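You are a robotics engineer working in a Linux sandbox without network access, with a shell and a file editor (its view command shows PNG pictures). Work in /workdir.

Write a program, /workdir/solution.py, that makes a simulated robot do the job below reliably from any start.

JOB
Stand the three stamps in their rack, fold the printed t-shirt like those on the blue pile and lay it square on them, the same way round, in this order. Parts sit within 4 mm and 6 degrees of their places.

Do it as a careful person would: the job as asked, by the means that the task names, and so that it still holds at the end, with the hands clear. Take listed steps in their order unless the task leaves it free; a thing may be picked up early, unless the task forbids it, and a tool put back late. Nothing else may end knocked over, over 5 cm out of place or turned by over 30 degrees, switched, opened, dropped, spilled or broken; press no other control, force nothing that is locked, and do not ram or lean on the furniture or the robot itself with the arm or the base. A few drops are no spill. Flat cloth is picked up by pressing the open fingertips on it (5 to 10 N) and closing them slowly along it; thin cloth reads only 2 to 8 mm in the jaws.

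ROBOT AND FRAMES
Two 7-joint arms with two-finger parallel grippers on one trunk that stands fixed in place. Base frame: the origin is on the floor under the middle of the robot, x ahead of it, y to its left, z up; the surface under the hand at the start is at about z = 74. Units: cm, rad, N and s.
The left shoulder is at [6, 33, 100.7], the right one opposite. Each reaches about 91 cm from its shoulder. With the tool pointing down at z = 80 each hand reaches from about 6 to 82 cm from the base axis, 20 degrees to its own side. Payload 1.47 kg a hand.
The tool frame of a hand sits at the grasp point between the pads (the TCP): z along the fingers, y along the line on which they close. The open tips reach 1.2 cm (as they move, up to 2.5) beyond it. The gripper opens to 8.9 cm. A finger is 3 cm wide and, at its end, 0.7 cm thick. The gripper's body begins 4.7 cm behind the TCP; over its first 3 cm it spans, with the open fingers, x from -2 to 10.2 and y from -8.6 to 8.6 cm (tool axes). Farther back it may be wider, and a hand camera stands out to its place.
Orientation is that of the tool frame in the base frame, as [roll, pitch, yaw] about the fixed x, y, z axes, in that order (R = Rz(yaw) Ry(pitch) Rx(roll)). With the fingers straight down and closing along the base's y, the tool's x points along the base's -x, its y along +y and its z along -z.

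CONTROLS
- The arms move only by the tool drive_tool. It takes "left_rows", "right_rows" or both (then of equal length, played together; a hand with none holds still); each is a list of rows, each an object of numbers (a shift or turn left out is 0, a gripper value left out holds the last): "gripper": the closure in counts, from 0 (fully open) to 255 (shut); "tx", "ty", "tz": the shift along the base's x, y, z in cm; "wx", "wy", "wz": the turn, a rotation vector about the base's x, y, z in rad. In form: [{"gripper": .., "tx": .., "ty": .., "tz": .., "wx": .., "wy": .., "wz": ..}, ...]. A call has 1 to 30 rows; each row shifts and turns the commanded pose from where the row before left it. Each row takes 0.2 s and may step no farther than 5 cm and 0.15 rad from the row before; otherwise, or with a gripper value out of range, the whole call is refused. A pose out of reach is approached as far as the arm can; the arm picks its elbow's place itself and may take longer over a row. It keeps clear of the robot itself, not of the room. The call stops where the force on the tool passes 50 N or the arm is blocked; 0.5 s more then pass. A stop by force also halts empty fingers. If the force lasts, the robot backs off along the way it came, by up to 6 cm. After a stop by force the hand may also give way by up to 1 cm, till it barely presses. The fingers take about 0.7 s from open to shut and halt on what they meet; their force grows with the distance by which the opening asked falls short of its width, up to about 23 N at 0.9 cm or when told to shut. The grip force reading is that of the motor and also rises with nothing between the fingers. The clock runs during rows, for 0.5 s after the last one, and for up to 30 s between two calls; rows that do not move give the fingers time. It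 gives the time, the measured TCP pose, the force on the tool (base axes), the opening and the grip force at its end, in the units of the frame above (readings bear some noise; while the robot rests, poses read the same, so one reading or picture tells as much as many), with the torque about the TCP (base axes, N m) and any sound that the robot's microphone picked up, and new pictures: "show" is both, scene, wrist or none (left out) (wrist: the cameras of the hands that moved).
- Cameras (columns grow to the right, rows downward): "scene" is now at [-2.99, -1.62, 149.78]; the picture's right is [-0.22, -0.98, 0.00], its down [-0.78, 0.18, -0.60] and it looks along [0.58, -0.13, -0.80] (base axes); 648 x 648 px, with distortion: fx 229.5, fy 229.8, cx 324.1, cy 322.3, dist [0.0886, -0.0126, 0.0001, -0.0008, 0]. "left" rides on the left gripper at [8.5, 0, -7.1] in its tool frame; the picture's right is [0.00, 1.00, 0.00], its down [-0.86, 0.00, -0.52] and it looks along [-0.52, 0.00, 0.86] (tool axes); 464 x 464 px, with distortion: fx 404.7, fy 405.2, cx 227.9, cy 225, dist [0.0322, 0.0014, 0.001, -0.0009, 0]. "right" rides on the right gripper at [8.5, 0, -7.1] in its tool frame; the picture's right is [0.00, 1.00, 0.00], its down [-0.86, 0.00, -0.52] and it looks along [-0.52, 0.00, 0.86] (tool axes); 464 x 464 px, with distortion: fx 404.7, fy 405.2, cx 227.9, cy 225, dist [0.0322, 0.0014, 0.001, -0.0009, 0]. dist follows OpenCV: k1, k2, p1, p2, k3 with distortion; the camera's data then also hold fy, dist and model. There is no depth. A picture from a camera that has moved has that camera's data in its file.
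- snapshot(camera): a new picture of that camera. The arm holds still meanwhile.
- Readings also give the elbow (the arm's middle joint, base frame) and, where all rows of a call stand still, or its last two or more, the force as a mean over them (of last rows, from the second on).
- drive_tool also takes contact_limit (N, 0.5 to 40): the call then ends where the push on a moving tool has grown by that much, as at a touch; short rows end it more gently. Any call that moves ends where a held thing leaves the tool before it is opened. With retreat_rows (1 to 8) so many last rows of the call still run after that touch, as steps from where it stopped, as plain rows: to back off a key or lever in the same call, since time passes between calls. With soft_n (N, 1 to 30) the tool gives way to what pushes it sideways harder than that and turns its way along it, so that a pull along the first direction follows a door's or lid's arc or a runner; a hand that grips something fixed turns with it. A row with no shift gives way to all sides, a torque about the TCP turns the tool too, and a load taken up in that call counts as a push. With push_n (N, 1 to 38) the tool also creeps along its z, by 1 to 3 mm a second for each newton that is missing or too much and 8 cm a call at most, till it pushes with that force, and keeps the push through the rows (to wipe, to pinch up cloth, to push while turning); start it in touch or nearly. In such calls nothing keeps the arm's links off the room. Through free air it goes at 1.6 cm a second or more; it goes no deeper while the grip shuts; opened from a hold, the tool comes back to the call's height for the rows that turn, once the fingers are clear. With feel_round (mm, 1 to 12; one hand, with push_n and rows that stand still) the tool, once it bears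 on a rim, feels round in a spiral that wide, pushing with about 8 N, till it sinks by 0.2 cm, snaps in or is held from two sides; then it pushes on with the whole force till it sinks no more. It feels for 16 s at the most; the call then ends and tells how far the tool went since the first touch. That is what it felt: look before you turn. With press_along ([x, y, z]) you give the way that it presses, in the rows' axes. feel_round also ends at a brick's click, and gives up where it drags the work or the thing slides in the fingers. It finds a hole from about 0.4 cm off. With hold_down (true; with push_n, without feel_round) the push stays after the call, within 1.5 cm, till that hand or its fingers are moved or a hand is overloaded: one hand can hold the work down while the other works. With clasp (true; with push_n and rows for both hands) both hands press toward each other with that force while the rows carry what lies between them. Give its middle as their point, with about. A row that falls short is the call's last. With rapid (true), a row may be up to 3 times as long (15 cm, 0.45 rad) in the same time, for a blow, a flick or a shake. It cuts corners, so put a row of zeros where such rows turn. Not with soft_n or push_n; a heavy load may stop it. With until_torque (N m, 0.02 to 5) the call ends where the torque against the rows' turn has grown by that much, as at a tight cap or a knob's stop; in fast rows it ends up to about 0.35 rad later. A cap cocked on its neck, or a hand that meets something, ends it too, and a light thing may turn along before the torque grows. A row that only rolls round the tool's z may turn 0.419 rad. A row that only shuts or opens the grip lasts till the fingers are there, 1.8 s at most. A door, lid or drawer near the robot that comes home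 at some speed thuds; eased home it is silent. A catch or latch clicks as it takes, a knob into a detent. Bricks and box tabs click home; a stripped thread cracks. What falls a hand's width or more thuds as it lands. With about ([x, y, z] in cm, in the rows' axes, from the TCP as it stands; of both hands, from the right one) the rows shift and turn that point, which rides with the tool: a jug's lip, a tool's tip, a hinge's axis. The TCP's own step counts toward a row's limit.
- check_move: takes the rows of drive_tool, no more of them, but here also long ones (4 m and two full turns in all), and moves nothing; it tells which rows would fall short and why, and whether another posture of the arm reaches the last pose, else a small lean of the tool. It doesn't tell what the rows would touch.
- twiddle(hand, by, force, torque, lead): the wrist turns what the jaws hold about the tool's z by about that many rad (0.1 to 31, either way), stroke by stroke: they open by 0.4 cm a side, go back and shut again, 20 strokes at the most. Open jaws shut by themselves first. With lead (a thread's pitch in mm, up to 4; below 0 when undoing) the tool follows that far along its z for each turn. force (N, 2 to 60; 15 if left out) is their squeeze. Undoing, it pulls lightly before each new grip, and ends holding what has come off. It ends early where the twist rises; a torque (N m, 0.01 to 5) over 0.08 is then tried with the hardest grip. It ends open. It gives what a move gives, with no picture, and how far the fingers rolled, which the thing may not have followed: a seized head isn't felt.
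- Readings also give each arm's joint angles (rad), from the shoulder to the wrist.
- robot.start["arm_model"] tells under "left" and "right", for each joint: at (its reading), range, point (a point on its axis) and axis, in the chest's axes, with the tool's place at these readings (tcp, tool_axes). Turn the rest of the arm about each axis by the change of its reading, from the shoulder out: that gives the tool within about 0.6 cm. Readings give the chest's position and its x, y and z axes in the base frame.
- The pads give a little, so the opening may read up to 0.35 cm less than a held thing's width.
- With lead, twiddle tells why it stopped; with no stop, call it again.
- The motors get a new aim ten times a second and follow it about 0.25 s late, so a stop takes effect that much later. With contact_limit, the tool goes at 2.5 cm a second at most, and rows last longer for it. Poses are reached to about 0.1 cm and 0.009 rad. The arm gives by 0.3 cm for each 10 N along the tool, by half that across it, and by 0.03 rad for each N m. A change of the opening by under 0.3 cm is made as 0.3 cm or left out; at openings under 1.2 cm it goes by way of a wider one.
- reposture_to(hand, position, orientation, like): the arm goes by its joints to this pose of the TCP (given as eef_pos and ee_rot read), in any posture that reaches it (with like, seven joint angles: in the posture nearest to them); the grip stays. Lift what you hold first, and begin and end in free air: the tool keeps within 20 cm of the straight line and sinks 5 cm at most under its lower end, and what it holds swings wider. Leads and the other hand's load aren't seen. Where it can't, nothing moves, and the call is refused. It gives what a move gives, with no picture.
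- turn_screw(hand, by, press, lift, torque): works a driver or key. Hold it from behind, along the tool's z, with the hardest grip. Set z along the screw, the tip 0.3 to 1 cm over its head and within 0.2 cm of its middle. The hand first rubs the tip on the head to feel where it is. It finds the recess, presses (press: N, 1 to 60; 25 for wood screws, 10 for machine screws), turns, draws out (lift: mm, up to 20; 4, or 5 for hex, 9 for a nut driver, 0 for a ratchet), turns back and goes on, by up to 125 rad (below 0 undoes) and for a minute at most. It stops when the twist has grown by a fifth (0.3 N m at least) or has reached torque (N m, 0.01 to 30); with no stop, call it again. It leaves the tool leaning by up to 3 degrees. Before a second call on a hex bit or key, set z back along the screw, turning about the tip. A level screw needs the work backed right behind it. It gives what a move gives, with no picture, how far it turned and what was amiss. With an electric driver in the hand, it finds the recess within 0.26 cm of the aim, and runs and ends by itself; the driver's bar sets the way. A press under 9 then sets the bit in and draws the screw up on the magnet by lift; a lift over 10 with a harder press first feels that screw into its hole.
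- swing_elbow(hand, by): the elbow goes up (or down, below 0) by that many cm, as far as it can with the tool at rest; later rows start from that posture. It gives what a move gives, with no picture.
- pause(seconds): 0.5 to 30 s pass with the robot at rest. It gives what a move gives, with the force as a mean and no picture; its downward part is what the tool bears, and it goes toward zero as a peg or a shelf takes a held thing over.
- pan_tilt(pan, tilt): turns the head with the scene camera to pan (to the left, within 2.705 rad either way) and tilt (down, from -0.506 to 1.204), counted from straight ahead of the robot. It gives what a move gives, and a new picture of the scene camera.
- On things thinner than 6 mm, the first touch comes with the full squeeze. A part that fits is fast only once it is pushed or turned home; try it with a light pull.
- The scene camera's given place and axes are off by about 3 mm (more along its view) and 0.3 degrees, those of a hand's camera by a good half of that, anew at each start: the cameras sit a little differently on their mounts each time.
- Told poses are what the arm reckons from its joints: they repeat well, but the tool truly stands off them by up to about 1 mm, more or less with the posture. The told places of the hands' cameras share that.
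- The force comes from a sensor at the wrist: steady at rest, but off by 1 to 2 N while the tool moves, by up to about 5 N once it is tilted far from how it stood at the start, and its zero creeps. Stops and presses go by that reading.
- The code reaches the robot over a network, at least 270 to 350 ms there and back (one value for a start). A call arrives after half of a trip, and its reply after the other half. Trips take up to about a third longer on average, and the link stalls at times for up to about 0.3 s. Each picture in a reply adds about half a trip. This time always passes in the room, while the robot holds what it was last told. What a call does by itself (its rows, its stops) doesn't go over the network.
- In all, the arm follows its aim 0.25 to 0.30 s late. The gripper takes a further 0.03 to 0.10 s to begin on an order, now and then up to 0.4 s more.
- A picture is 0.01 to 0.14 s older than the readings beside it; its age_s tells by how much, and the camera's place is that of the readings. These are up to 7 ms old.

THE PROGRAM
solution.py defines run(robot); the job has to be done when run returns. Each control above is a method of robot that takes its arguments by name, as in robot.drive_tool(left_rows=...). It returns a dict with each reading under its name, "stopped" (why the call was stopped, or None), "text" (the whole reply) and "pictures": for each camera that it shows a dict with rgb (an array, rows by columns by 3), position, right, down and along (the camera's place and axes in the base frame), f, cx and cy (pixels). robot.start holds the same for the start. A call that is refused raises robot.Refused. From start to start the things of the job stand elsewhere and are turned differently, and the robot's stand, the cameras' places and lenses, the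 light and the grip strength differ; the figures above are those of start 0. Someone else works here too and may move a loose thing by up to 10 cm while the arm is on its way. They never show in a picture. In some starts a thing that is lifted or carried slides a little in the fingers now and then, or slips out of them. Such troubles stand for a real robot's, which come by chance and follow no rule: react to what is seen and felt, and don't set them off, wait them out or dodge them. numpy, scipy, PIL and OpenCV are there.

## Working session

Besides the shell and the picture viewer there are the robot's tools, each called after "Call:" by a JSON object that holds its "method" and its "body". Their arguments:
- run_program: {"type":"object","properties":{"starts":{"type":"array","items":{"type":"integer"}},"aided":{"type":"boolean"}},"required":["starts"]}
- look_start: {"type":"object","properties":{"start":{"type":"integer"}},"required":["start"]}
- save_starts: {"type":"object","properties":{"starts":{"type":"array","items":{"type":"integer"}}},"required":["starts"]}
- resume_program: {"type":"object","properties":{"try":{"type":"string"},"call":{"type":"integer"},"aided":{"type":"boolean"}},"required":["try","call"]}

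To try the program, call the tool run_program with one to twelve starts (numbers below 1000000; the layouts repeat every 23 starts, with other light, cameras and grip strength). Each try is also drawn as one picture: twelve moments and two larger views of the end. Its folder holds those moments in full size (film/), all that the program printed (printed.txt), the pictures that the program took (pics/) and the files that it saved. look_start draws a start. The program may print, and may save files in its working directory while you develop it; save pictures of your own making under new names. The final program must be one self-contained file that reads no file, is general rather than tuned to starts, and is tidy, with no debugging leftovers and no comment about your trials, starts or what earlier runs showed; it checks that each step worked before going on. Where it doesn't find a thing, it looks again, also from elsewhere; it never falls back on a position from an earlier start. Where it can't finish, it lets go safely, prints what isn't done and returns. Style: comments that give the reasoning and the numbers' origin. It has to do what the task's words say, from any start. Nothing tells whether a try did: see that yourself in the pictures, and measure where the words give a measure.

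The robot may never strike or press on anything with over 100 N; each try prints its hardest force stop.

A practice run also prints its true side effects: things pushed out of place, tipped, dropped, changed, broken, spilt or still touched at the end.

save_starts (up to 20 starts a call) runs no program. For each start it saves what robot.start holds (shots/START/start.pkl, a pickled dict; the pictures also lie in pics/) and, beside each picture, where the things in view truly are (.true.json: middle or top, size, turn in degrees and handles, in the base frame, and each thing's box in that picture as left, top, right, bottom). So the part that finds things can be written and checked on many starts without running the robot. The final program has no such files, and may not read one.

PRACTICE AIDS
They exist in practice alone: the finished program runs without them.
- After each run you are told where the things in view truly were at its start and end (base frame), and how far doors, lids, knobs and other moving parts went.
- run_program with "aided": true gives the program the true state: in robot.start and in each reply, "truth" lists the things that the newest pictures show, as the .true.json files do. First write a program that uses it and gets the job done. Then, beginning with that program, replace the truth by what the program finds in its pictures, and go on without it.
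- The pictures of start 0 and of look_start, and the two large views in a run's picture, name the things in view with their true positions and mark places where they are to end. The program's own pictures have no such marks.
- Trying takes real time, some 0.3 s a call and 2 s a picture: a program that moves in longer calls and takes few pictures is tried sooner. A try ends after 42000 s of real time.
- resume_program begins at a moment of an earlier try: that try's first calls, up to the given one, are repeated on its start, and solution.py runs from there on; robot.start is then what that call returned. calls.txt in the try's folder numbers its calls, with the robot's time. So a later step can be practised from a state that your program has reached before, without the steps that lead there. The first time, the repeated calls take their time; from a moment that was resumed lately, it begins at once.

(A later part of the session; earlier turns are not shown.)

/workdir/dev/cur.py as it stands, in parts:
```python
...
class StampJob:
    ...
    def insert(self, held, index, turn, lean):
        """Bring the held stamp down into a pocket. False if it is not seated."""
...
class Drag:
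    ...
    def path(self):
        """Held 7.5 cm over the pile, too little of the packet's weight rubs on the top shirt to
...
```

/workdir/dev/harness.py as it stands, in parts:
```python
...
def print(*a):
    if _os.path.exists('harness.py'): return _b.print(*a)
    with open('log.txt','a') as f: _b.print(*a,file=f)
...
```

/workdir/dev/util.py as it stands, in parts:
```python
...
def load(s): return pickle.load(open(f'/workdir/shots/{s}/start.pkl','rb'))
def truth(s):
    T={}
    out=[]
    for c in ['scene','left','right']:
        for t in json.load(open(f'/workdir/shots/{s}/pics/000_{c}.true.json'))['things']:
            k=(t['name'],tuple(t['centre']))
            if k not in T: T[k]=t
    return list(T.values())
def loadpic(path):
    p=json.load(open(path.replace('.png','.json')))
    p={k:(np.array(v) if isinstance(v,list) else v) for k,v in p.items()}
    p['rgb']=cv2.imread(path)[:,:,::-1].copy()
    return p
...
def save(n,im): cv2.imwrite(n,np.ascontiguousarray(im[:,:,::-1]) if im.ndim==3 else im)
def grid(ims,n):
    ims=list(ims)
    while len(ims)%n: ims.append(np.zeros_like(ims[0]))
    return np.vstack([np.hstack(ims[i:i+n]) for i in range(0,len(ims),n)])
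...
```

View /workdir/dev/a.png

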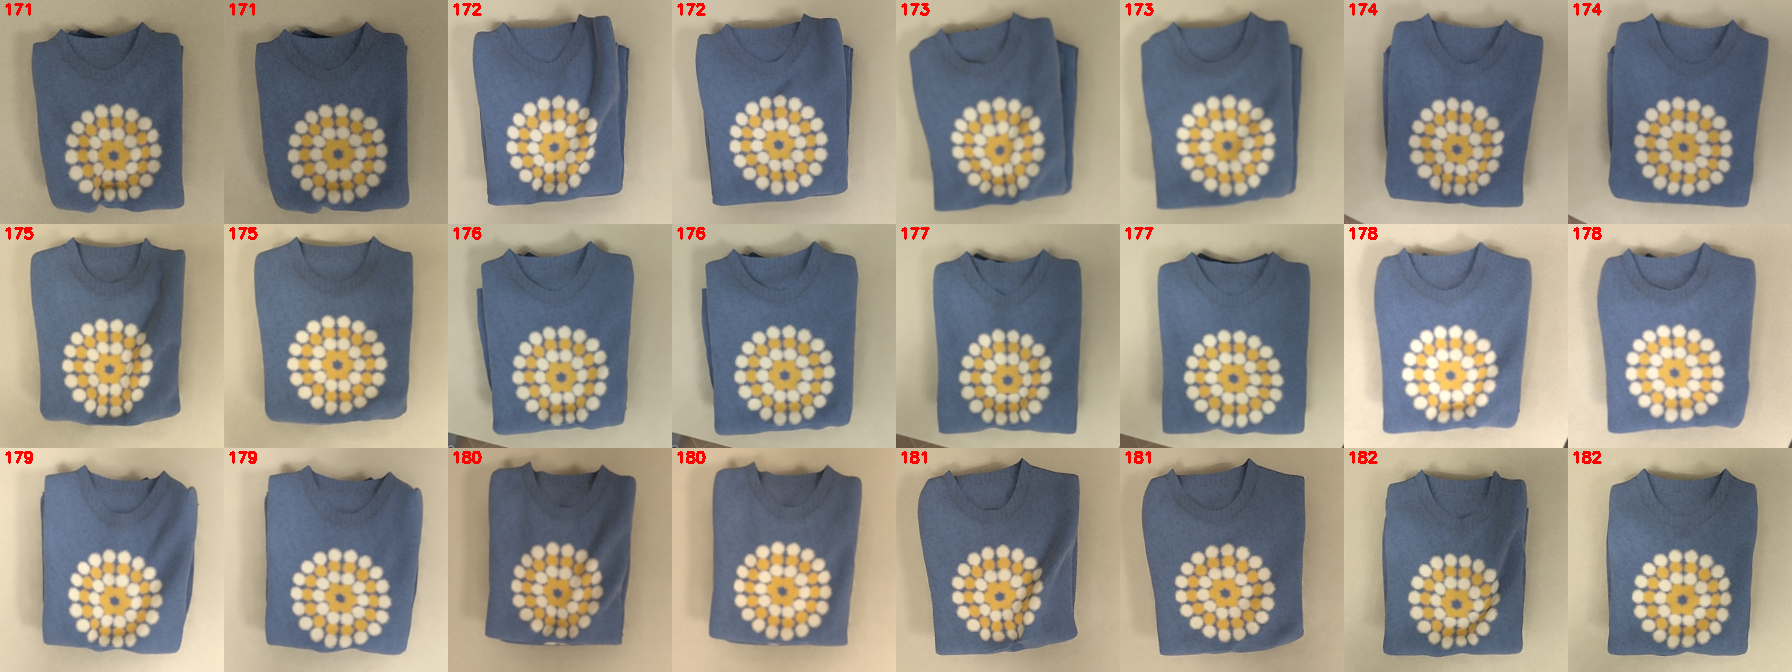

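```bash
cd /workdir/dev && cat > tp.py <<'E'
from util import *
import os
P={}
for s in sorted(map(int,os.listdir('/workdir/shots'))):
    for t in truth(s):
        if t['name'].startswith('folded') and t['centre'][2]>76: P.setdefault(s%23,t)
for f in glob.glob('/workdir/runs/0[12]*_start*/log.pkl'):
    s=int(f.split('start')[1].split('/')[0].split('_')[0])
    if s%23 in P: continue
    for l in pickle.load(open(f,'rb')):
        for t in l[4] or []:
            if t['name'].startswith('folded') and t['centre'][2]>76: P.setdefault(s%23,t)
pickle.dump(P,open('piles.pkl','wb'))
def rel(s,*pts):
    p=P[s%23]; return [(complex(*q)-complex(*p['centre'][:2]))/np.exp(1j*np.radians(p['yaw']+90)) for q in pts]
if __name__=='__main__':
  print(len(P),{k:v for k,v in P[12].items() if k not in('box','corners')})
  for s,m,n in [(159,(50.1,-56.1),(62,-54.2)),(160,(60.8,-58.7),(71.8,-59)),(164,(62.8,-54.1),(74.9,-54.3)),(165,(58.5,-66.5),(69.8,-65.4)),(167,(58.8,-58.9),(69.8,-60)),(168,(52.8,-66),(64.4,-68.8)),(171,(48,-52.8),(59.6,-50.9)),(172,(69.6,-68.1),(81,-68.1)),(173,(67,-68),(79,-67.5)),(174,(51.6,-72.1),(62.6,-67.6)),(175,(59.1,-67.7),(71.2,-66.8)),(176,(43,-49.5),(53.9,-45.6)),(177,(48,-61.7),(59,-58.3)),(178,(55.1,-46.6),(66.3,-43.1)),(179,(56.3,-65.5),(67,-68.6)),(180,(67.7,-65.6),(78.4,-68.4)),(181,(61.7,-47.6),(73.9,-48.4)),(182,(49.8,-56.6),(61.6,-56))]:
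    a,b=rel(s,m,n); print(s,'L%d'%(s%23),P[s%23]['centre'][:2],P[s%23]['yaw']+90,'mid %.1f %.1f neck %.1f %.1f ax %.0f'%(a.real,a.imag,b.real,b.imag,np.angle(b-a,deg=True)))
E
python tp.py; python skew.py 070 | cut -c1-150; python - <<'E'
import sys; sys.path.insert(0,'/workdir/dev')
from util import *
ims=[]
for s in (172,173):
    for f in sorted(glob.glob(f'/workdir/runs/070_start{s}/pics/*_right.png'))[-4:]:
        im=loadpic(f)['rgb'][40:424,40:424]; ims.append((255*(im/255)**.7).astype(np.uint8))
save('/workdir/dev/a.png',grid(ims,4))
E
```

```text
23 {'name': 'folded blue t-shirt', 'centre': [68.0, -69.5, 77.1], 'size': [18.9, 22.9, 2.1], 'yaw': -92.0, 'tilt': 0, 'foot_top_z': [76.1, 78.2]}
159 L21 [51.4, -56.3] 6.0 mid -1.3 0.3 neck 10.8 1.0 ax 3
160 L22 [61.1, -58.6] 1.0 mid -0.3 -0.1 neck 10.7 -0.6 ax -3
164 L3 [63.4, -53.8] -2.0 mid -0.6 -0.3 neck 11.5 -0.1 ax 1
165 L4 [59.1, -66.0] 15.0 mid -0.7 -0.3 neck 10.5 -2.2 ax -9
167 L6 [59.7, -58.2] -3.0 mid -0.9 -0.7 neck 10.2 -1.3 ax -3
168 L7 [54.0, -66.6] -11.0 mid -1.3 0.4 neck 10.6 -0.2 ax -3
171 L10 [50.3, -52.8] 5.0 mid -2.3 0.2 neck 9.4 1.1 ax 4
172 L11 [70.0, -69.1] -5.0 mid -0.5 1.0 neck 10.9 2.0 ax 5
173 L12 [68.0, -69.5] -2.0 mid -1.1 1.5 neck 10.9 2.4 ax 4
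174 L13 [52.3, -71.2] 27.0 mid -1.0 -0.5 neck 10.8 -1.5 ax -5
175 L14 [59.5, -67.7] 5.0 mid -0.4 0.0 neck 11.7 -0.1 ax -1
176 L15 [44.6, -49.4] 16.0 mid -1.6 0.3 neck 10.0 1.1 ax 4
177 L16 [50.1, -60.8] 16.0 mid -2.3 -0.3 neck 9.2 -0.1 ax 1
178 L17 [56.6, -46.6] 11.0 mid -1.5 0.3 neck 10.2 1.6 ax 6
179 L18 [57.4, -64.9] -12.0 mid -1.0 -0.8 neck 10.2 -1.6 ax -4
180 L19 [67.8, -65.5] -12.0 mid -0.1 -0.1 neck 11.0 -0.6 ax -3
181 L20 [62.3, -48.4] -14.0 mid -0.8 0.6 neck 11.3 2.8 ax 10
182 L21 [51.4, -56.3] 6.0 mid -1.6 -0.1 neck 10.2 -0.8 ax -3
L10 070 171   pile  50 -53   4 rel 29.1  7.5 turn 20 side  0 |  0.6 -0.7  -0.3 -0.6 p -0.1 |  0.6 -0.6  -0.3 -0.4 p -0.2
L11 070 172   pile  70 -69  -5 rel 15.9 25.1 turn 76 side 45 |  1.4 -0.9   0.4 -1.5 p  1.0 |  1.6 -1.0   0.3 -1.6 p  0.7
L12 070 173   pile  68 -69  -2 rel 22.2 21.6 turn 59 side 33 |  2.7 -0.9   0.7 -1.4 p  1.2 |  1.9 -0.9   0.5 -1.4 p  0.7
L13 070 174   pile  52 -71  26 rel 29.2  7.4 turn 19 side  0 | -0.3  1.3  -0.6 -0.5 p  0.0 | -0.3  1.4  -0.6 -0.1 p -0.4
L14 070 175   pile  60 -68   4 rel 28.3  8.3 turn 18 side 15 |  0.7 -0.5  -0.4 -1.1 p  0.6 |  0.7  0.0  -0.4 -0.4 p -0.1
L15 070 176   pile  45 -50  15 rel 29.1  7.6 turn 21 side  0 |  1.0 -0.3  -0.0 -1.1 p -0.1 |  0.8 -0.3   0.1 -0.8 p -0.1
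L16 070 177   pile  50 -61  16 rel 29.3  7.1 turn 20 side  0 | -0.1 -0.4  -0.6 -0.7 p  0.3 | -0.2  0.2  -0.7 -0.2 p -0.1
L17 070 178   pile  57 -47  10 rel 29.5  7.7 turn 20 side  0 |  0.8 -0.2  -0.1 -1.2 p  0.8 |  0.9 -0.1  -0.1 -0.9 p  0.7
L18 070 179   pile  57 -65 -12 rel 27.2 15.8 turn 43 side 15 | -0.5  1.1  -0.7  0.5 p -0.3 | -0.5  1.2  -0.6  0.5 p -0.6
L19 070 180   pile  68 -66 -12 rel 18.4 24.3 turn 72 side 33 | -0.6 -0.1  -0.1 -1.2 p  0.4 | -0.6  0.1  -0.1 -1.1 p  0.2
L20 070 181   pile  62 -48 -14 rel 26.9 15.5 turn 42 side 18 |  1.7 -0.6   0.4 -0.9 p  1.3 |  1.8 -0.4   0.5 -0.7 p  0.9
L21 070 182   pile  52 -56   5 rel 29.4  7.4 turn 19 side  0 | -0.4 -0.6  -0.4 -1.0 p  0.2 | -0.4  0.1  -0.4 -0.7 p -0.2
```

View /workdir/dev/a.png

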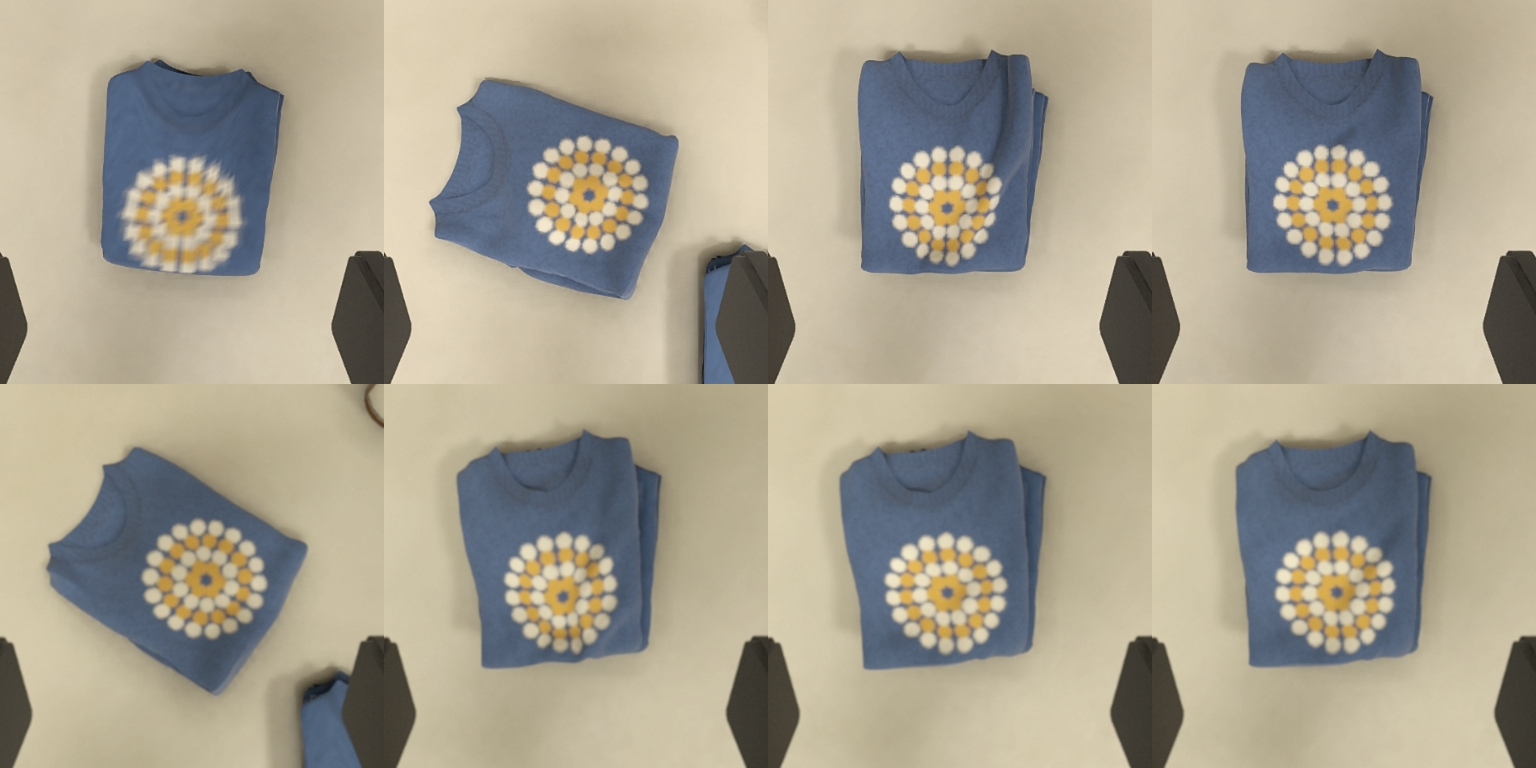

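```bash
cd /workdir; cmp solution.py dev/solution_v070.py && echo same; cd dev; cat sheet3.py; for s in 172 176 179; do echo == $s; cat ../runs/070_start$s/printed.txt | head -20; done
```

```text
same
from util import *
import sys,glob,os
from PIL import Image
ims=[]
for R in sys.argv[2:]:
  for f in sorted(glob.glob(R+f'/pics/*_{sys.argv[1]}.png'))[1:]:
        im=np.array(Image.open(f).convert('RGB').resize((180,180))); im=(255*(im/255)**.7).astype(np.uint8).copy()
        cv2.putText(im,R[-3:]+' '+os.path.basename(f)[:3],(3,14),0,.5,(255,0,0),1); ims.append(im)
  while len(ims)%9: ims.append(ims[0]*0)
save('a.png',grid(ims,9))
== 172
The three stamps stand in their rack.
The t-shirt lies on the pile, with its edges up to 1.4 cm and its size 0.9 cm beyond the pile's, and its print 0.4 cm off theirs.
== 176
The three stamps stand in their rack.
The t-shirt lies on the pile, with its edges up to 0.8 cm and its size 1.0 cm beyond the pile's, and its print 1.1 cm off theirs.
== 179
The three stamps stand in their rack.
The t-shirt lies on the pile, with its edges up to 1.4 cm and its size 0.7 cm beyond the pile's, and its print 1.2 cm off theirs.
```

```bash
cd /workdir; sed -n 1,620p solution.py
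```

```text
"""Stand three stamps in their rack, then fold the t-shirt and lay it on its pile.

Lengths are in cm, angles in degrees and forces in N, all in the robot's base frame.
"""
from collections import namedtuple
from functools import cached_property, partial
from itertools import product

import cv2
import numpy as np
from scipy import ndimage
from scipy.interpolate import CubicHermiteSpline
from scipy.spatial.transform import Rotation

# ------------------------------------------------------------------------------ robot

HANDS = ("left", "right")
TABLE = 74.0
TABLE_WIDTH = 140.0
SHOULDER = {"left": np.array([6, 33, 100.7]), "right": np.array([6, -33, 100.7])}
MIRROR = {"left": -1, "right": 1}  # the arms' joints count in mirrored senses
FULL_OPENING = 8.9
CAMERA_ON_TOOL = np.array([8.5, 0, -7.1])
CAMERA_SLANT = 31.0  # between a hand camera's view and the fingers

# From the arm model: the wrist's middle lies 24.7 cm behind the TCP and 7.6 cm off the
# tool's axis, and upper arm and forearm add up to 64.9 cm, of which 2 are kept in hand.
WRIST_BEHIND, WRIST_ASIDE, MAX_STRETCH = 24.7, 7.6, 62.9


class Trouble(Exception):
    """A step failed and could not be put right."""


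class Mishap(Trouble):
    """A step was broken off, but may work after a fresh look."""


# One corner of a hand's path. The hand gets there in rows of at most `step` cm, while its
# fingers go to `opening` (None: they stay).
Waypoint = namedtuple("Waypoint", "pos rot opening step", defaults=(None, 4.5))


def spin(vector):
    """The rotation matrix of a rotation vector."""
    return Rotation.from_rotvec(vector, degrees=True).as_matrix()


def wrap(angle, period=360):
    """The angle of least size that equals `angle` up to whole periods."""
    return (angle + period / 2) % period - period / 2


def bearing(vector):
    return np.degrees(np.arctan2(vector[1], vector[0]))


def flat(points):
    """Points as complex numbers x + iy, which makes turning many of them a product."""
    points = np.asarray(points, float)
    return points[..., 0] + 1j * points[..., 1]


def heading(yaw):
    return np.exp(1j * np.radians(yaw))


def tool(yaw, lean=0.0):
    """Fingers down, the camera looking towards `yaw`; `lean` swings the tips that way."""
    return spin([0, 0, yaw]) @ spin([0, -lean, 0]) @ np.diag([-1.0, 1.0, -1.0])


def parked(hand):
    """High and to the side, where a hand hides nothing on the table from the head camera."""
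    y, yaw = {"left": (36, 90), "right": (-48, -90)}[hand]
    return Waypoint(np.array([36.0, y, 116.0]), tool(yaw))


def tip_length(opening):
    """How far the tips reach beyond the TCP (the fingers swing on links as they shut)."""
    return np.interp(opening, [0, 4.4, 7.0, FULL_OPENING], [2.4, 2.35, 1.75, 1.2])


def tips_at(point, rot, opening=0.0, step=4.5):
    """The waypoint that brings the middle between the fingertips to `point`."""
    return Waypoint(np.asarray(point) - tip_length(opening) * rot[:, 2], rot, opening, step)


def raised(way, height, step=4.5):
    return way._replace(pos=way.pos + np.array([0, 0, height]), step=step)


def stretch(hand, way):
    """The least distance from shoulder to wrist that a pose needs."""
    arm = way.pos - WRIST_BEHIND * way.rot[:, 2] - SHOULDER[hand]
    along = arm @ way.rot[:, 2]
    return np.hypot(along, np.linalg.norm(arm - along * way.rot[:, 2]) - WRIST_ASIDE)


def first_in_reach(hand, ways, spare=0.0):
    """The first of some poses that the arm reaches, or else the nearest."""
    return min(ways, key=lambda way: max(stretch(hand, way), MAX_STRETCH - spare))


def drawn_in(hand, way):
    """A waypoint in free air, moved level towards the shoulder until it is in easy reach."""
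    inward = (SHOULDER[hand] - way.pos) * (1, 1, 0)
    excess = max(0.0, stretch(hand, way) - MAX_STRETCH + 1)
    return way._replace(pos=way.pos + 1.2 * excess * inward / np.linalg.norm(inward))


def wrist_roll(hand, way):
    """The last joint's angle with the elbow up. It ends at 175 either way, which is where
    the hand camera faces the shoulder."""
    yaw = bearing(way.rot[:, 1]) - 90
    return wrap(MIRROR[hand] * (bearing(way.pos - SHOULDER[hand]) - yaw) - 180)


class Place(namedtuple("Place", "x y z yaw")):
    """Where a thing stands: the origin of its own axes and its turn about the vertical."""

    @property
    def pos(self):
        return np.array(self[:3], float)

    def to_base(self, points):
        return np.asarray(points, float) @ spin([0, 0, self.yaw]).T + self.pos

    def to_own(self, points):
        return (np.asarray(points, float) - self.pos) @ spin([0, 0, self.yaw])

    def shifted(self, by):
        return Place(*(self.pos + by), self.yaw)

    def at(self, x, y, z, turn=0.0):
        """The place at its own x and y, on the level z."""
        return Place(*self.to_base((x, y, 0))[:2], z, self.yaw + turn)


class Arms:
    """Moves the hands through waypoints and keeps the latest readings."""

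    def __init__(self, robot):
        self.robot = robot
        self.reading = dict(robot.start, pictures={})  # a hand may start beside the table
        self.table_colour = {}  # as each camera sees it

    def pose(self, hand):
        rot = Rotation.from_euler("xyz", self.reading[hand + "_ee_rot"]).as_matrix()
        return Waypoint(np.array(self.reading[hand + "_eef_pos"]), rot)

    def opening(self, hand):
        return self.reading[hand + "_gripper_width"]

    def picture(self, camera):
        """The picture that came with the last move if it is unused, else a new one."""
        data = self.reading.get("pictures", {}).pop(camera, None)
        if data is None:
            data = self.robot.snapshot(camera=camera)["pictures"][camera]
        if camera not in self.table_colour:
            self.table_colour[camera] = Picture(data).table_colour()
        picture = Picture(data, self.table_colour[camera])
        if camera in HANDS:
            picture.hide_fingers(self.pose(camera), self.opening(camera))
        return picture

    def rows(self, paths, split=True):
        """Rows that take each hand from where it is through its path, all in step."""
        rows = {hand + "_rows": [] for hand in paths}
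        at = {hand: self.pose(hand) for hand in paths}
        for ways in zip(*paths.values()):
            legs, count = {}, 1
            for hand, way in zip(paths, ways):
                shift = way.pos - at[hand].pos
                turn = Rotation.from_matrix(way.rot @ at[hand].rot.T).as_rotvec()
                legs[hand], at[hand] = np.r_[shift, turn], way
                if split:  # a row may turn by 0.15 rad at most
                    need = max(np.linalg.norm(shift) / way.step, np.linalg.norm(turn) / 0.14)
                    count = max(count, int(np.ceil(need)))
            for hand, way in zip(paths, ways):
                row = dict(zip(("tx", "ty", "tz", "wx", "wy", "wz"),
                               (legs[hand] / count).tolist()))
                if way.opening is not None:
                    row["gripper"] = int(round(255 * (1 - way.opening / FULL_OPENING)))
                rows[hand + "_rows"] += [row] * count
        return rows

    def can_follow(self, paths):
        reply = self.robot.check_move(**self.rows(paths, split=False))
        return "would fall short" not in reply["text"]

    def follow(self, paths, show=None, **options):
        """Drive along {hand: [waypoints]}. False if something stopped the move."""
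        rows = self.rows(paths)
        count = len(next(iter(rows.values())))
        for first in range(0, count, 30):
            if show and first + 30 >= count:
                options["show"] = show
            part = {name: some[first:first + 30] for name, some in rows.items()}
            self.reading = self.robot.drive_tool(**part, **options)
            if self.reading["stopped"]:
                return False
        return True

    def move(self, hand, *ways, **options):
        return self.follow({hand: ways}, **options)

    def is_at(self, hand, way, within=0.6):
        now = self.pose(hand)
        turn = Rotation.from_matrix(way.rot @ now.rot.T).magnitude()
        return np.linalg.norm(way.pos - now.pos) < within and turn < 0.05

    def set_fingers(self, hands, opening, **options):
        self.follow({hand: [self.pose(hand)._replace(opening=opening)] * 2 for hand in hands},
                    **options)

    def open_wide(self, hand):
        """Wide open, the fingers hide least from the hand's camera."""
        if self.opening(hand) < FULL_OPENING - 0.5:
            self.set_fingers([hand], FULL_OPENING)

    def swing(self, hand, way):
        """Go through free air by the joints, to the posture with the elbow up. That keeps
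        the elbows off the wall and off each other, and the joints away from their ends.
        False if the pose is not reached."""
        like = [np.radians(MIRROR[hand] * bearing(way.pos - SHOULDER[hand])),
                0.3, 0.0, 1.7, 0.0, 1.2, np.radians(wrist_roll(hand, way))]
        try:
            self.reading = self.robot.reposture_to(
                hand=hand, position=[float(value) for value in way.pos],
                orientation=Rotation.from_matrix(way.rot).as_euler("xyz").tolist(),
                like=[float(angle) for angle in like])
        except self.robot.Refused:
            if not self.can_follow({hand: [way]}):
                return False
            self.move(hand, way)
        if way.opening is not None and abs(way.opening - self.opening(hand)) > 0.3:
            self.set_fingers([hand], way.opening)
        return self.is_at(hand, way)

    def rise(self, hands, height):
        """Lift the hands to `height` over the table, where they are lower."""
        lacks = {hand: TABLE + height - self.pose(hand).pos[2] for hand in hands}
        paths = {hand: [raised(self.pose(hand), min(lack, 5)),
                        drawn_in(hand, raised(self.pose(hand), lack))]
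                 for hand, lack in lacks.items() if lack > 1}
        if paths:
            self.follow(paths)

    def travel(self, hand, way):
        """A swing may sag by 5 cm, so it starts from a height where that hits nothing. From a
        twisted posture there may be no direct one; the hand then goes by its parking place."""
        self.rise([hand], 16)
        if self.swing(hand, way):
            return
        self.rise([hand], 25)
        self.swing(hand, parked(hand))
        if not self.swing(hand, way):
            raise Trouble(f"the {hand} hand cannot get to {np.round(way.pos)}")

    def park(self, hand):
        if not self.is_at(hand, parked(hand)):
            self.travel(hand, parked(hand))

    def withdraw(self):
        """Lower whatever is still held until it touches, let go of it, and park the hands."""
        holding = [hand for hand in HANDS
                   if self.reading[hand + "_gripper_force"] > 5 and self.opening(hand) > 0.15]
        if holding:
            down = max(self.pose(hand).pos[2] for hand in holding) - TABLE
            self.follow({hand: [raised(self.pose(hand), -down, step=0.5)] for hand in holding},
                        contact_limit=4)
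            self.set_fingers(holding, min(max(map(self.opening, holding)) + 2, FULL_OPENING))
        for hand in HANDS:
            self.park(hand)

    def look_down(self, hand, point, distance, yaw):
        """A hand picture of `point` from `distance` away: from straight above if the arm
        gets there, else from as little aslant towards the shoulder as it needs."""
        outward = bearing(point - SHOULDER[hand])
        for slant in range(0, 50, 5):
            tilt = spin(spin([0, 0, outward]) @ [0, -slant, 0])
            rot = tilt @ tool(yaw, -CAMERA_SLANT)
            way = Waypoint(point + distance * tilt[:, 2] - rot @ CAMERA_ON_TOOL, rot)
            if stretch(hand, way) < MAX_STRETCH - 1:
                break
        self.travel(hand, way)
        return self.picture(hand)


# ---------------------------------------------------------------------------- pictures

def box_corners(half_x, half_y, low, high):
    return np.array(list(product((-half_x, half_x), (-half_y, half_y), (low, high))), float)


def fill_hull(image, pixels, value=1):
    """Paint the convex hull of some points, to a sixteenth of a pixel."""
    hull = cv2.convexHull(np.round(np.clip(pixels, -5000, 5000) * 16).astype(np.int32))
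    cv2.fillConvexPoly(image, hull, value, shift=4)


def sample(image, pixels):
    """The image's values at (column, row) positions; 0 outside it."""
    return ndimage.map_coordinates(image, [pixels[..., 1], pixels[..., 0]], order=1)


class Picture:
    """A camera picture with its geometry.

    Colours are log ratios, taken against the bare table's in the same camera, so that
    neither shade nor colour cast matters. Against the table, wood is redder (red over green)
    by 0.2 to 0.3 and the cloth bluer (blue over red) by 0.75; the limits lie halfway.
    """

    def __init__(self, data, table_colour=(0.0, 0.0)):
        self.origin = np.array(data["position"], float)
        self.axes = np.array([data["right"], data["down"], data["along"]], float)
        self.focal = np.array([data["f"], data.get("fy", data["f"])])
        self.centre = np.array([data["cx"], data["cy"]])
        self.distortion = data.get("dist", np.zeros(5))
        rgb = np.asarray(data["rgb"], np.float32)
        self.light = np.log(rgb.mean(axis=2) + 4)
        red, green, blue = cv2.split(np.log(cv2.GaussianBlur(rgb, (0, 0), 0.8) + 4))
        self.redness = red - green - table_colour[0]
        self.blueness = blue - red - table_colour[1]
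        self.clear = np.ones(self.light.shape, np.float32)  # 0 where a finger is in the way

    def project(self, points):
        local = (np.asarray(points, float) - self.origin) @ self.axes.T
        depth = np.maximum(local[..., 2], 0.1)
        # The lens model bends back far outside the picture, so stop short of that.
        x, y = (np.clip(local[..., axis] / depth, -1.6, 1.6) for axis in (0, 1))
        k1, k2, p1, p2, k3 = self.distortion
        r2 = x * x + y * y
        gain = 1 + r2 * (k1 + r2 * (k2 + r2 * k3))
        bent = np.stack([x * gain + 2 * p1 * x * y + p2 * (r2 + 2 * x * x),
                         y * gain + 2 * p2 * x * y + p1 * (r2 + 2 * y * y)], axis=-1)
        return bent * self.focal + self.centre

    def onto_level(self, points, z):
        """Where the lines of sight through `points` meet the level z."""
        rays = np.asarray(points, float) - self.origin
        return self.origin + rays * (z - self.origin[2]) / rays[..., 2:]

    def hide_fingers(self, pose, opening):
        """Mask each finger: 3 cm wide, 0.7 cm thick at its tip, thicker towards its links."""
        tip, inner = tip_length(opening), opening / 2 - 0.1
        sections = ((tip + 0.1, 1.4, 1.0), (tip - 1.2, 1.7, 1.6), (tip - 6.5, 2.0, 4.5))
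        for side in (-1, 1):
            corners = [(x, side * y, z) for z, half, thick in sections
                       for x in (-half, half) for y in (inner, inner + thick)]
            fill_hull(self.clear, self.project(corners @ pose.rot.T + pose.pos), 0)

    @cached_property
    def slopes(self):
        """Slopes (across, down) of lightness and redness. The broad slopes are taken off,
        because shadows have soft edges and things sharp ones."""
        return [[ndimage.gaussian_filter(image, 1.1, order=order)
                 - ndimage.gaussian_filter(image, 4.0, order=order) for order in ((0, 1), (1, 0))]
                for image in (self.light, 2 * self.redness)]

    def edge_strength(self, pixels, along):
        """From 0 to 1, for edges in the directions `along`. It levels off at steps of more
        than about a fifth, so that no single strong edge rules a fit."""
        power = sum((sample(across, pixels) * along[:, 1] - sample(down, pixels) * along[:, 0]) ** 2
                    for across, down in self.slopes)
        return power ** 0.75 / (power ** 0.75 + 0.045 ** 1.5)

    def table_colour(self):
        """Most of what is bright around the middle of a view of the table is its bare top."""
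        plan = Plan(self, self.onto_level(self.origin + self.axes[2], TABLE), 35, 1)
        light = plan.of(self.light)
        bright = plan.seen & (light > np.percentile(light[plan.seen], 90) - 0.3)
        return [np.median(plan.of(colour)[bright]) for colour in (self.redness, self.blueness)]


class Plan:
    """A picture redrawn as seen from above: a square of the level through `middle`, reaching
    `radius` to each side, with `scale` cells per cm. Columns run along x, rows along y."""

    def __init__(self, picture, middle, radius, scale):
        self.picture, self.scale = picture, scale
        self.corner = np.asarray(middle, float) - (radius, radius, 0)
        cells = np.arange(int(2 * radius * scale) + 1)
        self.points = self.to_base(np.stack(np.meshgrid(cells, cells), axis=-1))
        self.pixels = picture.project(self.points)
        self.seen = self.of(picture.clear) > 0.99

    def of(self, image):
        return sample(image, self.pixels)

    def to_base(self, cells):
        flat = np.asarray(cells, float) / self.scale
        return self.corner + np.concatenate([flat, np.zeros_like(flat[..., :1])], axis=-1)

    def to_cells(self, points):
        """The cells behind `points`, as the camera sees them."""
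        level = self.picture.onto_level(points, self.corner[2])
        return (level - self.corner)[..., :2] * self.scale

    def bare(self):
        """The table's own colour."""
        red, blue = (ndimage.median_filter(self.of(colour), 3)
                     for colour in (self.picture.redness, self.picture.blueness))
        return self.seen & (np.abs(red) < 0.05) & (np.abs(blue + 0.02) < 0.09)

    def wood(self):
        return self.seen & (self.of(self.picture.redness) > 0.12)

    def cloth(self):
        """The white arms are as blue as the cloth's blurred edge, but fully blue only where they
        are burnt out, and the cloth is never much more than half that bright."""
        blue = self.of(self.picture.blueness * (self.picture.light < np.log(200))) * self.seen
        return (blue > 0.36) & ndimage.binary_dilation(blue > 0.55, iterations=self.scale + 1)

    def silhouette(self, place, shape):
        """The cells hidden by a thing. Its shape is a list of convex parts, given by corners."""
        image = np.zeros(self.seen.shape, np.uint8)
        for corners in shape:
            fill_hull(image, self.to_cells(place.to_base(corners)))
        return image > 0

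    def grown(self, mask, by):
        """The mask widened by `by` cm all round."""
        return ndimage.distance_transform_edt(~mask) <= by * self.scale


class Table(namedtuple("Table", "front right left")):
    """The table's edges: x of the front one, y of the two sides."""

    def holds(self, points):
        x, y = points[..., 0], points[..., 1]
        return (x > self.front) & (y > self.right) & (y < self.left)


def find_table(picture):
    plan = Plan(picture, (60, -15, TABLE), 100, 2)
    labels, _ = ndimage.label(ndimage.binary_opening(plan.bare(), iterations=2))
    ahead = labels[np.linalg.norm(plan.points[..., :2] - (60, -15), axis=-1) < 45]
    if not ahead.any():
        return None
    x, y, _ = plan.points[labels == np.bincount(ahead[ahead > 0]).argmax()].T
    # The top's front face has the same colour; seen from the head it adds about 1.3 cm.
    front = np.percentile(x[np.abs(y + 15) < 40], 0.3) + 1.3
    # The walls have much the table's colour. Only the front right corner shows against the
    # floor, so the left edge goes by the table's width.
    right = y[(x > front) & (x < front + 8)].min()
    return Table(front, right, right + TABLE_WIDTH)


# ----------------------------------------------------------------------- seeing stamps

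# Sizes as close hand pictures show them, as boxes (half x, half y, bottom, top) in each
# thing's own axes, whose origin is the middle of its underside.
STAMP_BLOCK = (2.3, 2.0, 0.0, 1.6)
STAMP_HANDLE = (1.0, 1.4, 1.6, 4.6)
STAMP_SHAPE = [box_corners(*STAMP_BLOCK), box_corners(*STAMP_HANDLE)]
# Its edges (half x, half y, height, corner): the block's are rounded by about 1.5 mm and the
# handle's by 4 mm, so they show a little inside the boxes.
STAMP_RINGS = ((2.25, 1.95, 0.03, 0.25), (2.26, 1.96, 1.55, 0.25), (0.92, 1.32, 4.45, 0.45))
RACK = (3.3, 9.6, 0.0, 2.0)
RACK_SHAPE = [box_corners(*RACK)]
POCKET = (2.4, 2.1, 0.0, 1.0)  # so a stamp has 1 mm of play on each side
POCKET_FLOORS = ((0, -6.2, 1.0), (0, 0, 1.0), (0, 6.2, 1.0))
RIM = TABLE + RACK[3]


def pockets_of(rack):
    return [Place(*floor, rack.yaw) for floor in rack.to_base(POCKET_FLOORS)]


def fallen_shape(turn, tilt):
    """The wood that shows of a fallen stamp whose handle points along the place's x. Its face
    is rubber, which leaves the handle and the upper side of the block."""
    block, handle = ((corners - (0, 0, STAMP_BLOCK[3])) @ spin([0, 0, turn]) @ spin([0, -tilt, 0])
                     for corners in STAMP_SHAPE)
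    upper_side = block[np.argsort(block[:, 2])[4:]]
    return [corners - (0, 0, block[:, 2].min()) for corners in (upper_side, handle)]


def match_outline(plan, evidence, shape, near, within, turns=180):
    """Search turns and places up to `within` from `near` for where a wooden thing's outline
    fits best. `evidence` is 1 on wood, -1 off it and 0 where that is not known. Gives the
    place and the share of the thing's area that agrees, less any wood just around it."""
    best = (None, -1.0)
    allowed = np.linalg.norm(plan.points[..., :2] - near[:2], axis=-1) <= within
    centre = np.round((near - plan.corner)[:2] * plan.scale).astype(int)
    for yaw in range(0, turns, 5):
        inside = plan.silhouette(Place(*plan.to_base(centre)[:2], near[2], yaw), shape)
        around = plan.grown(inside, 1.0)
        left, top, width, height = cv2.boundingRect(around.astype(np.uint8))
        window = np.s_[top:top + height, left:left + width]
        anchor = (int(centre[0] - left), int(centre[1] - top))
        agrees, spills = (cv2.filter2D(image, -1, mask[window].astype(np.float32), anchor=anchor,
                                       borderType=cv2.BORDER_CONSTANT)
                          for image, mask in ((evidence, inside),
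                                              (np.maximum(evidence, 0), around & ~inside)))
        score = np.where(allowed, (agrees - spills) / inside.sum(), -1)
        cell = np.unravel_index(score.argmax(), score.shape)
        if score[cell] > best[1]:
            best = (Place(*plan.points[cell][:2], near[2], yaw), score[cell])
    return best


def evidence_of_wood(plan, table):
    """The floor is wooden too, so nothing is known where it is the background."""
    known = plan.seen & table.holds(plan.picture.onto_level(plan.points, TABLE))
    return (known * (2.0 * plan.wood() - 1)).astype(np.float32)


def ring(half_x, half_y, z, trim):
    """Edge marks every 1.5 mm along a level rectangle's sides, leaving out `trim` at each
    corner. A mark is two points close together, which give its place and direction."""
    marks = []
    for side in (-1, 1):
        marks += [[(side * half_x, y, z), (side * half_x, y + 0.05, z)]
                  for y in np.arange(trim - half_y, half_y - trim, 0.15)]
        marks += [[(x, side * half_y, z), (x + 0.05, side * half_y, z)]
                  for x in np.arange(trim - half_x, half_x - trim, 0.15)]
    return np.array(marks)


def hidden_by(picture, points, place, box, margin):
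    """Which points have the box, grown by `margin`, between them and the camera."""
    eye = place.to_own(picture.origin)
    rays = place.to_own(points) - eye
    corners = box_corners(*box)
    hits = (np.stack([corners[0] - margin, corners[-1] + margin])[:, None] - eye) / (rays + 1e-9)
    enters, leaves = hits.min(axis=0).max(axis=1), hits.max(axis=0).min(axis=1)
    return (enters < leaves) & (enters < 1)


def stamp_marks(picture, stamp):
    """The stamp's edges that the camera sees."""
    marks = stamp.to_base(np.concatenate([ring(*sizes) for sizes in STAMP_RINGS]))
    return marks[~hidden_by(picture, marks[:, 0], stamp, STAMP_BLOCK, -0.07)
                 & ~hidden_by(picture, marks[:, 0], stamp, STAMP_HANDLE, -0.2)]


def rack_marks(picture, rack, stamps=()):
    """The rack's edges that the camera sees: its top and foot, the pockets' rims and floors."""
    marks = rack.to_base(np.concatenate([ring(*RACK[:2], z, 0.15) for z in RACK[2:]]))
    marks = [marks[~hidden_by(picture, marks[:, 0], rack, RACK, -0.01)]]
    for pocket in pockets_of(rack):
        floor, rim = (pocket.to_base(ring(*POCKET[:2], z, 0.15)) for z in POCKET[2:])
        at_rim = pocket.to_own(picture.onto_level(floor[:, 0], rim[0, 0, 2]))
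        marks += [rim, floor[(np.abs(at_rim[:, :2]) < POCKET[:2]).all(axis=1)]]
    marks = np.concatenate(marks)
    for stamp, box in product(stamps, (STAMP_BLOCK, STAMP_HANDLE)):
        marks = marks[~hidden_by(picture, marks[:, 0], stamp, box, 0.25)]
    return marks


def fit_edges(picture, place, marks, slack, turn_slack=0.0):
    """Shift a thing by up to `slack` and turn it by up to `turn_slack` until its edge marks lie
    on the picture's edges. Gives the new place and the edges' mean strength there (0 to 1)."""
    marks = marks[sample(picture.clear, picture.project(marks[:, 0])) > 0.99]
    if len(marks) < 20:
        return place, 0.0
    along = np.diff(picture.project(marks), axis=1)[:, 0]
    along /= np.linalg.norm(along, axis=1, keepdims=True)
    own = place.to_own(marks[:, 0])
    # A first grid of 1.5 pixels cannot step over an edge; two finer ones follow.
    step = 1.5 * np.linalg.norm(place.pos - picture.origin) / picture.focal[0]
    turn_step = np.degrees(step / np.abs(own[:, :2]).max())
    counts = int(np.ceil(slack / step)), int(np.ceil(turn_slack / turn_step))
    for _ in range(3):
        shifts, turns = (size * np.arange(-count, count + 1)
                         for size, count in zip((step, turn_step), counts))
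        shifts = np.array(list(product(shifts, shifts, [0])))
        trials = []
        for turn in turns:
            turned = place._replace(yaw=place.yaw + turn)
            pixels = picture.project(turned.to_base(own) + shifts[:, None])
            strengths = picture.edge_strength(pixels, along).mean(axis=1)
            trials.append((strengths.max(), turned.shifted(shifts[strengths.argmax()])))
        strength, place = max(trials)
        step, turn_step, counts = step / 3, turn_step / 3, (2, 2 if turn_slack else 0)
    return place, strength


def fit_stamp(picture, stamp, slack, turn_slack=0.0):
    return fit_edges(picture, stamp, stamp_marks(picture, stamp), slack, turn_slack)


def spot_rack(picture, table, near, within):
    """The rack's rough place, or None."""
    plan = Plan(picture, (*near[:2], RIM), within + 14, 2 if within > 20 else 4)
    rack, score = match_outline(plan, evidence_of_wood(plan, table), RACK_SHAPE,
                                np.array([*near[:2], TABLE]), within)
    return rack if score > 0.45 else None


def spot_loose_stamps(picture, table, rack, seated):
    """Rough places of stamp-sized pieces of wood outside the rack, the clearest first."""
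    plan = Plan(picture, (60, 0, RIM), 65, 3)
    light = plan.of(picture.light)
    # The shirts' print is as red as wood, but much lighter than a stamp (0.9 under the table).
    wood = evidence_of_wood(plan, table) > 0
    wood &= ndimage.gaussian_filter(light, 1) < np.median(light[plan.bare()]) - 0.45
    wood &= ~plan.grown(plan.silhouette(rack, RACK_SHAPE), 1.0)
    for pocket in seated:
        wood &= ~plan.grown(plan.silhouette(pocket, STAMP_SHAPE), 1.0)
    # Jars stand along the wall, beyond any reach with the fingers down.
    wood &= np.abs(flat(plan.points - SHOULDER["left"])) < 84
    depth = ndimage.gaussian_filter(ndimage.distance_transform_edt(wood) / plan.scale, 1.0)
    spots = []
    # A standing stamp is 2 cm deep, a fallen one 1 cm, and less if its face hides its handle.
    while depth.max() > 0.55 and len(spots) < 5:
        spots.append(plan.points[np.unravel_index(depth.argmax(), depth.shape)])
        depth[np.linalg.norm(plan.points - spots[-1], axis=-1) < 3.8] = 0
    return spots


def spot_stamp(picture, table, rack, near):
    """The place of the stamp at about `near` (None if there is none) and whether it stands."""
    plan, near = Plan(picture, (*near[:2], RIM), 10, 8), np.array([*near[:2], TABLE])
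    evidence = evidence_of_wood(plan, table)
    evidence *= ~plan.grown(plan.silhouette(rack, RACK_SHAPE), 0.3)
```

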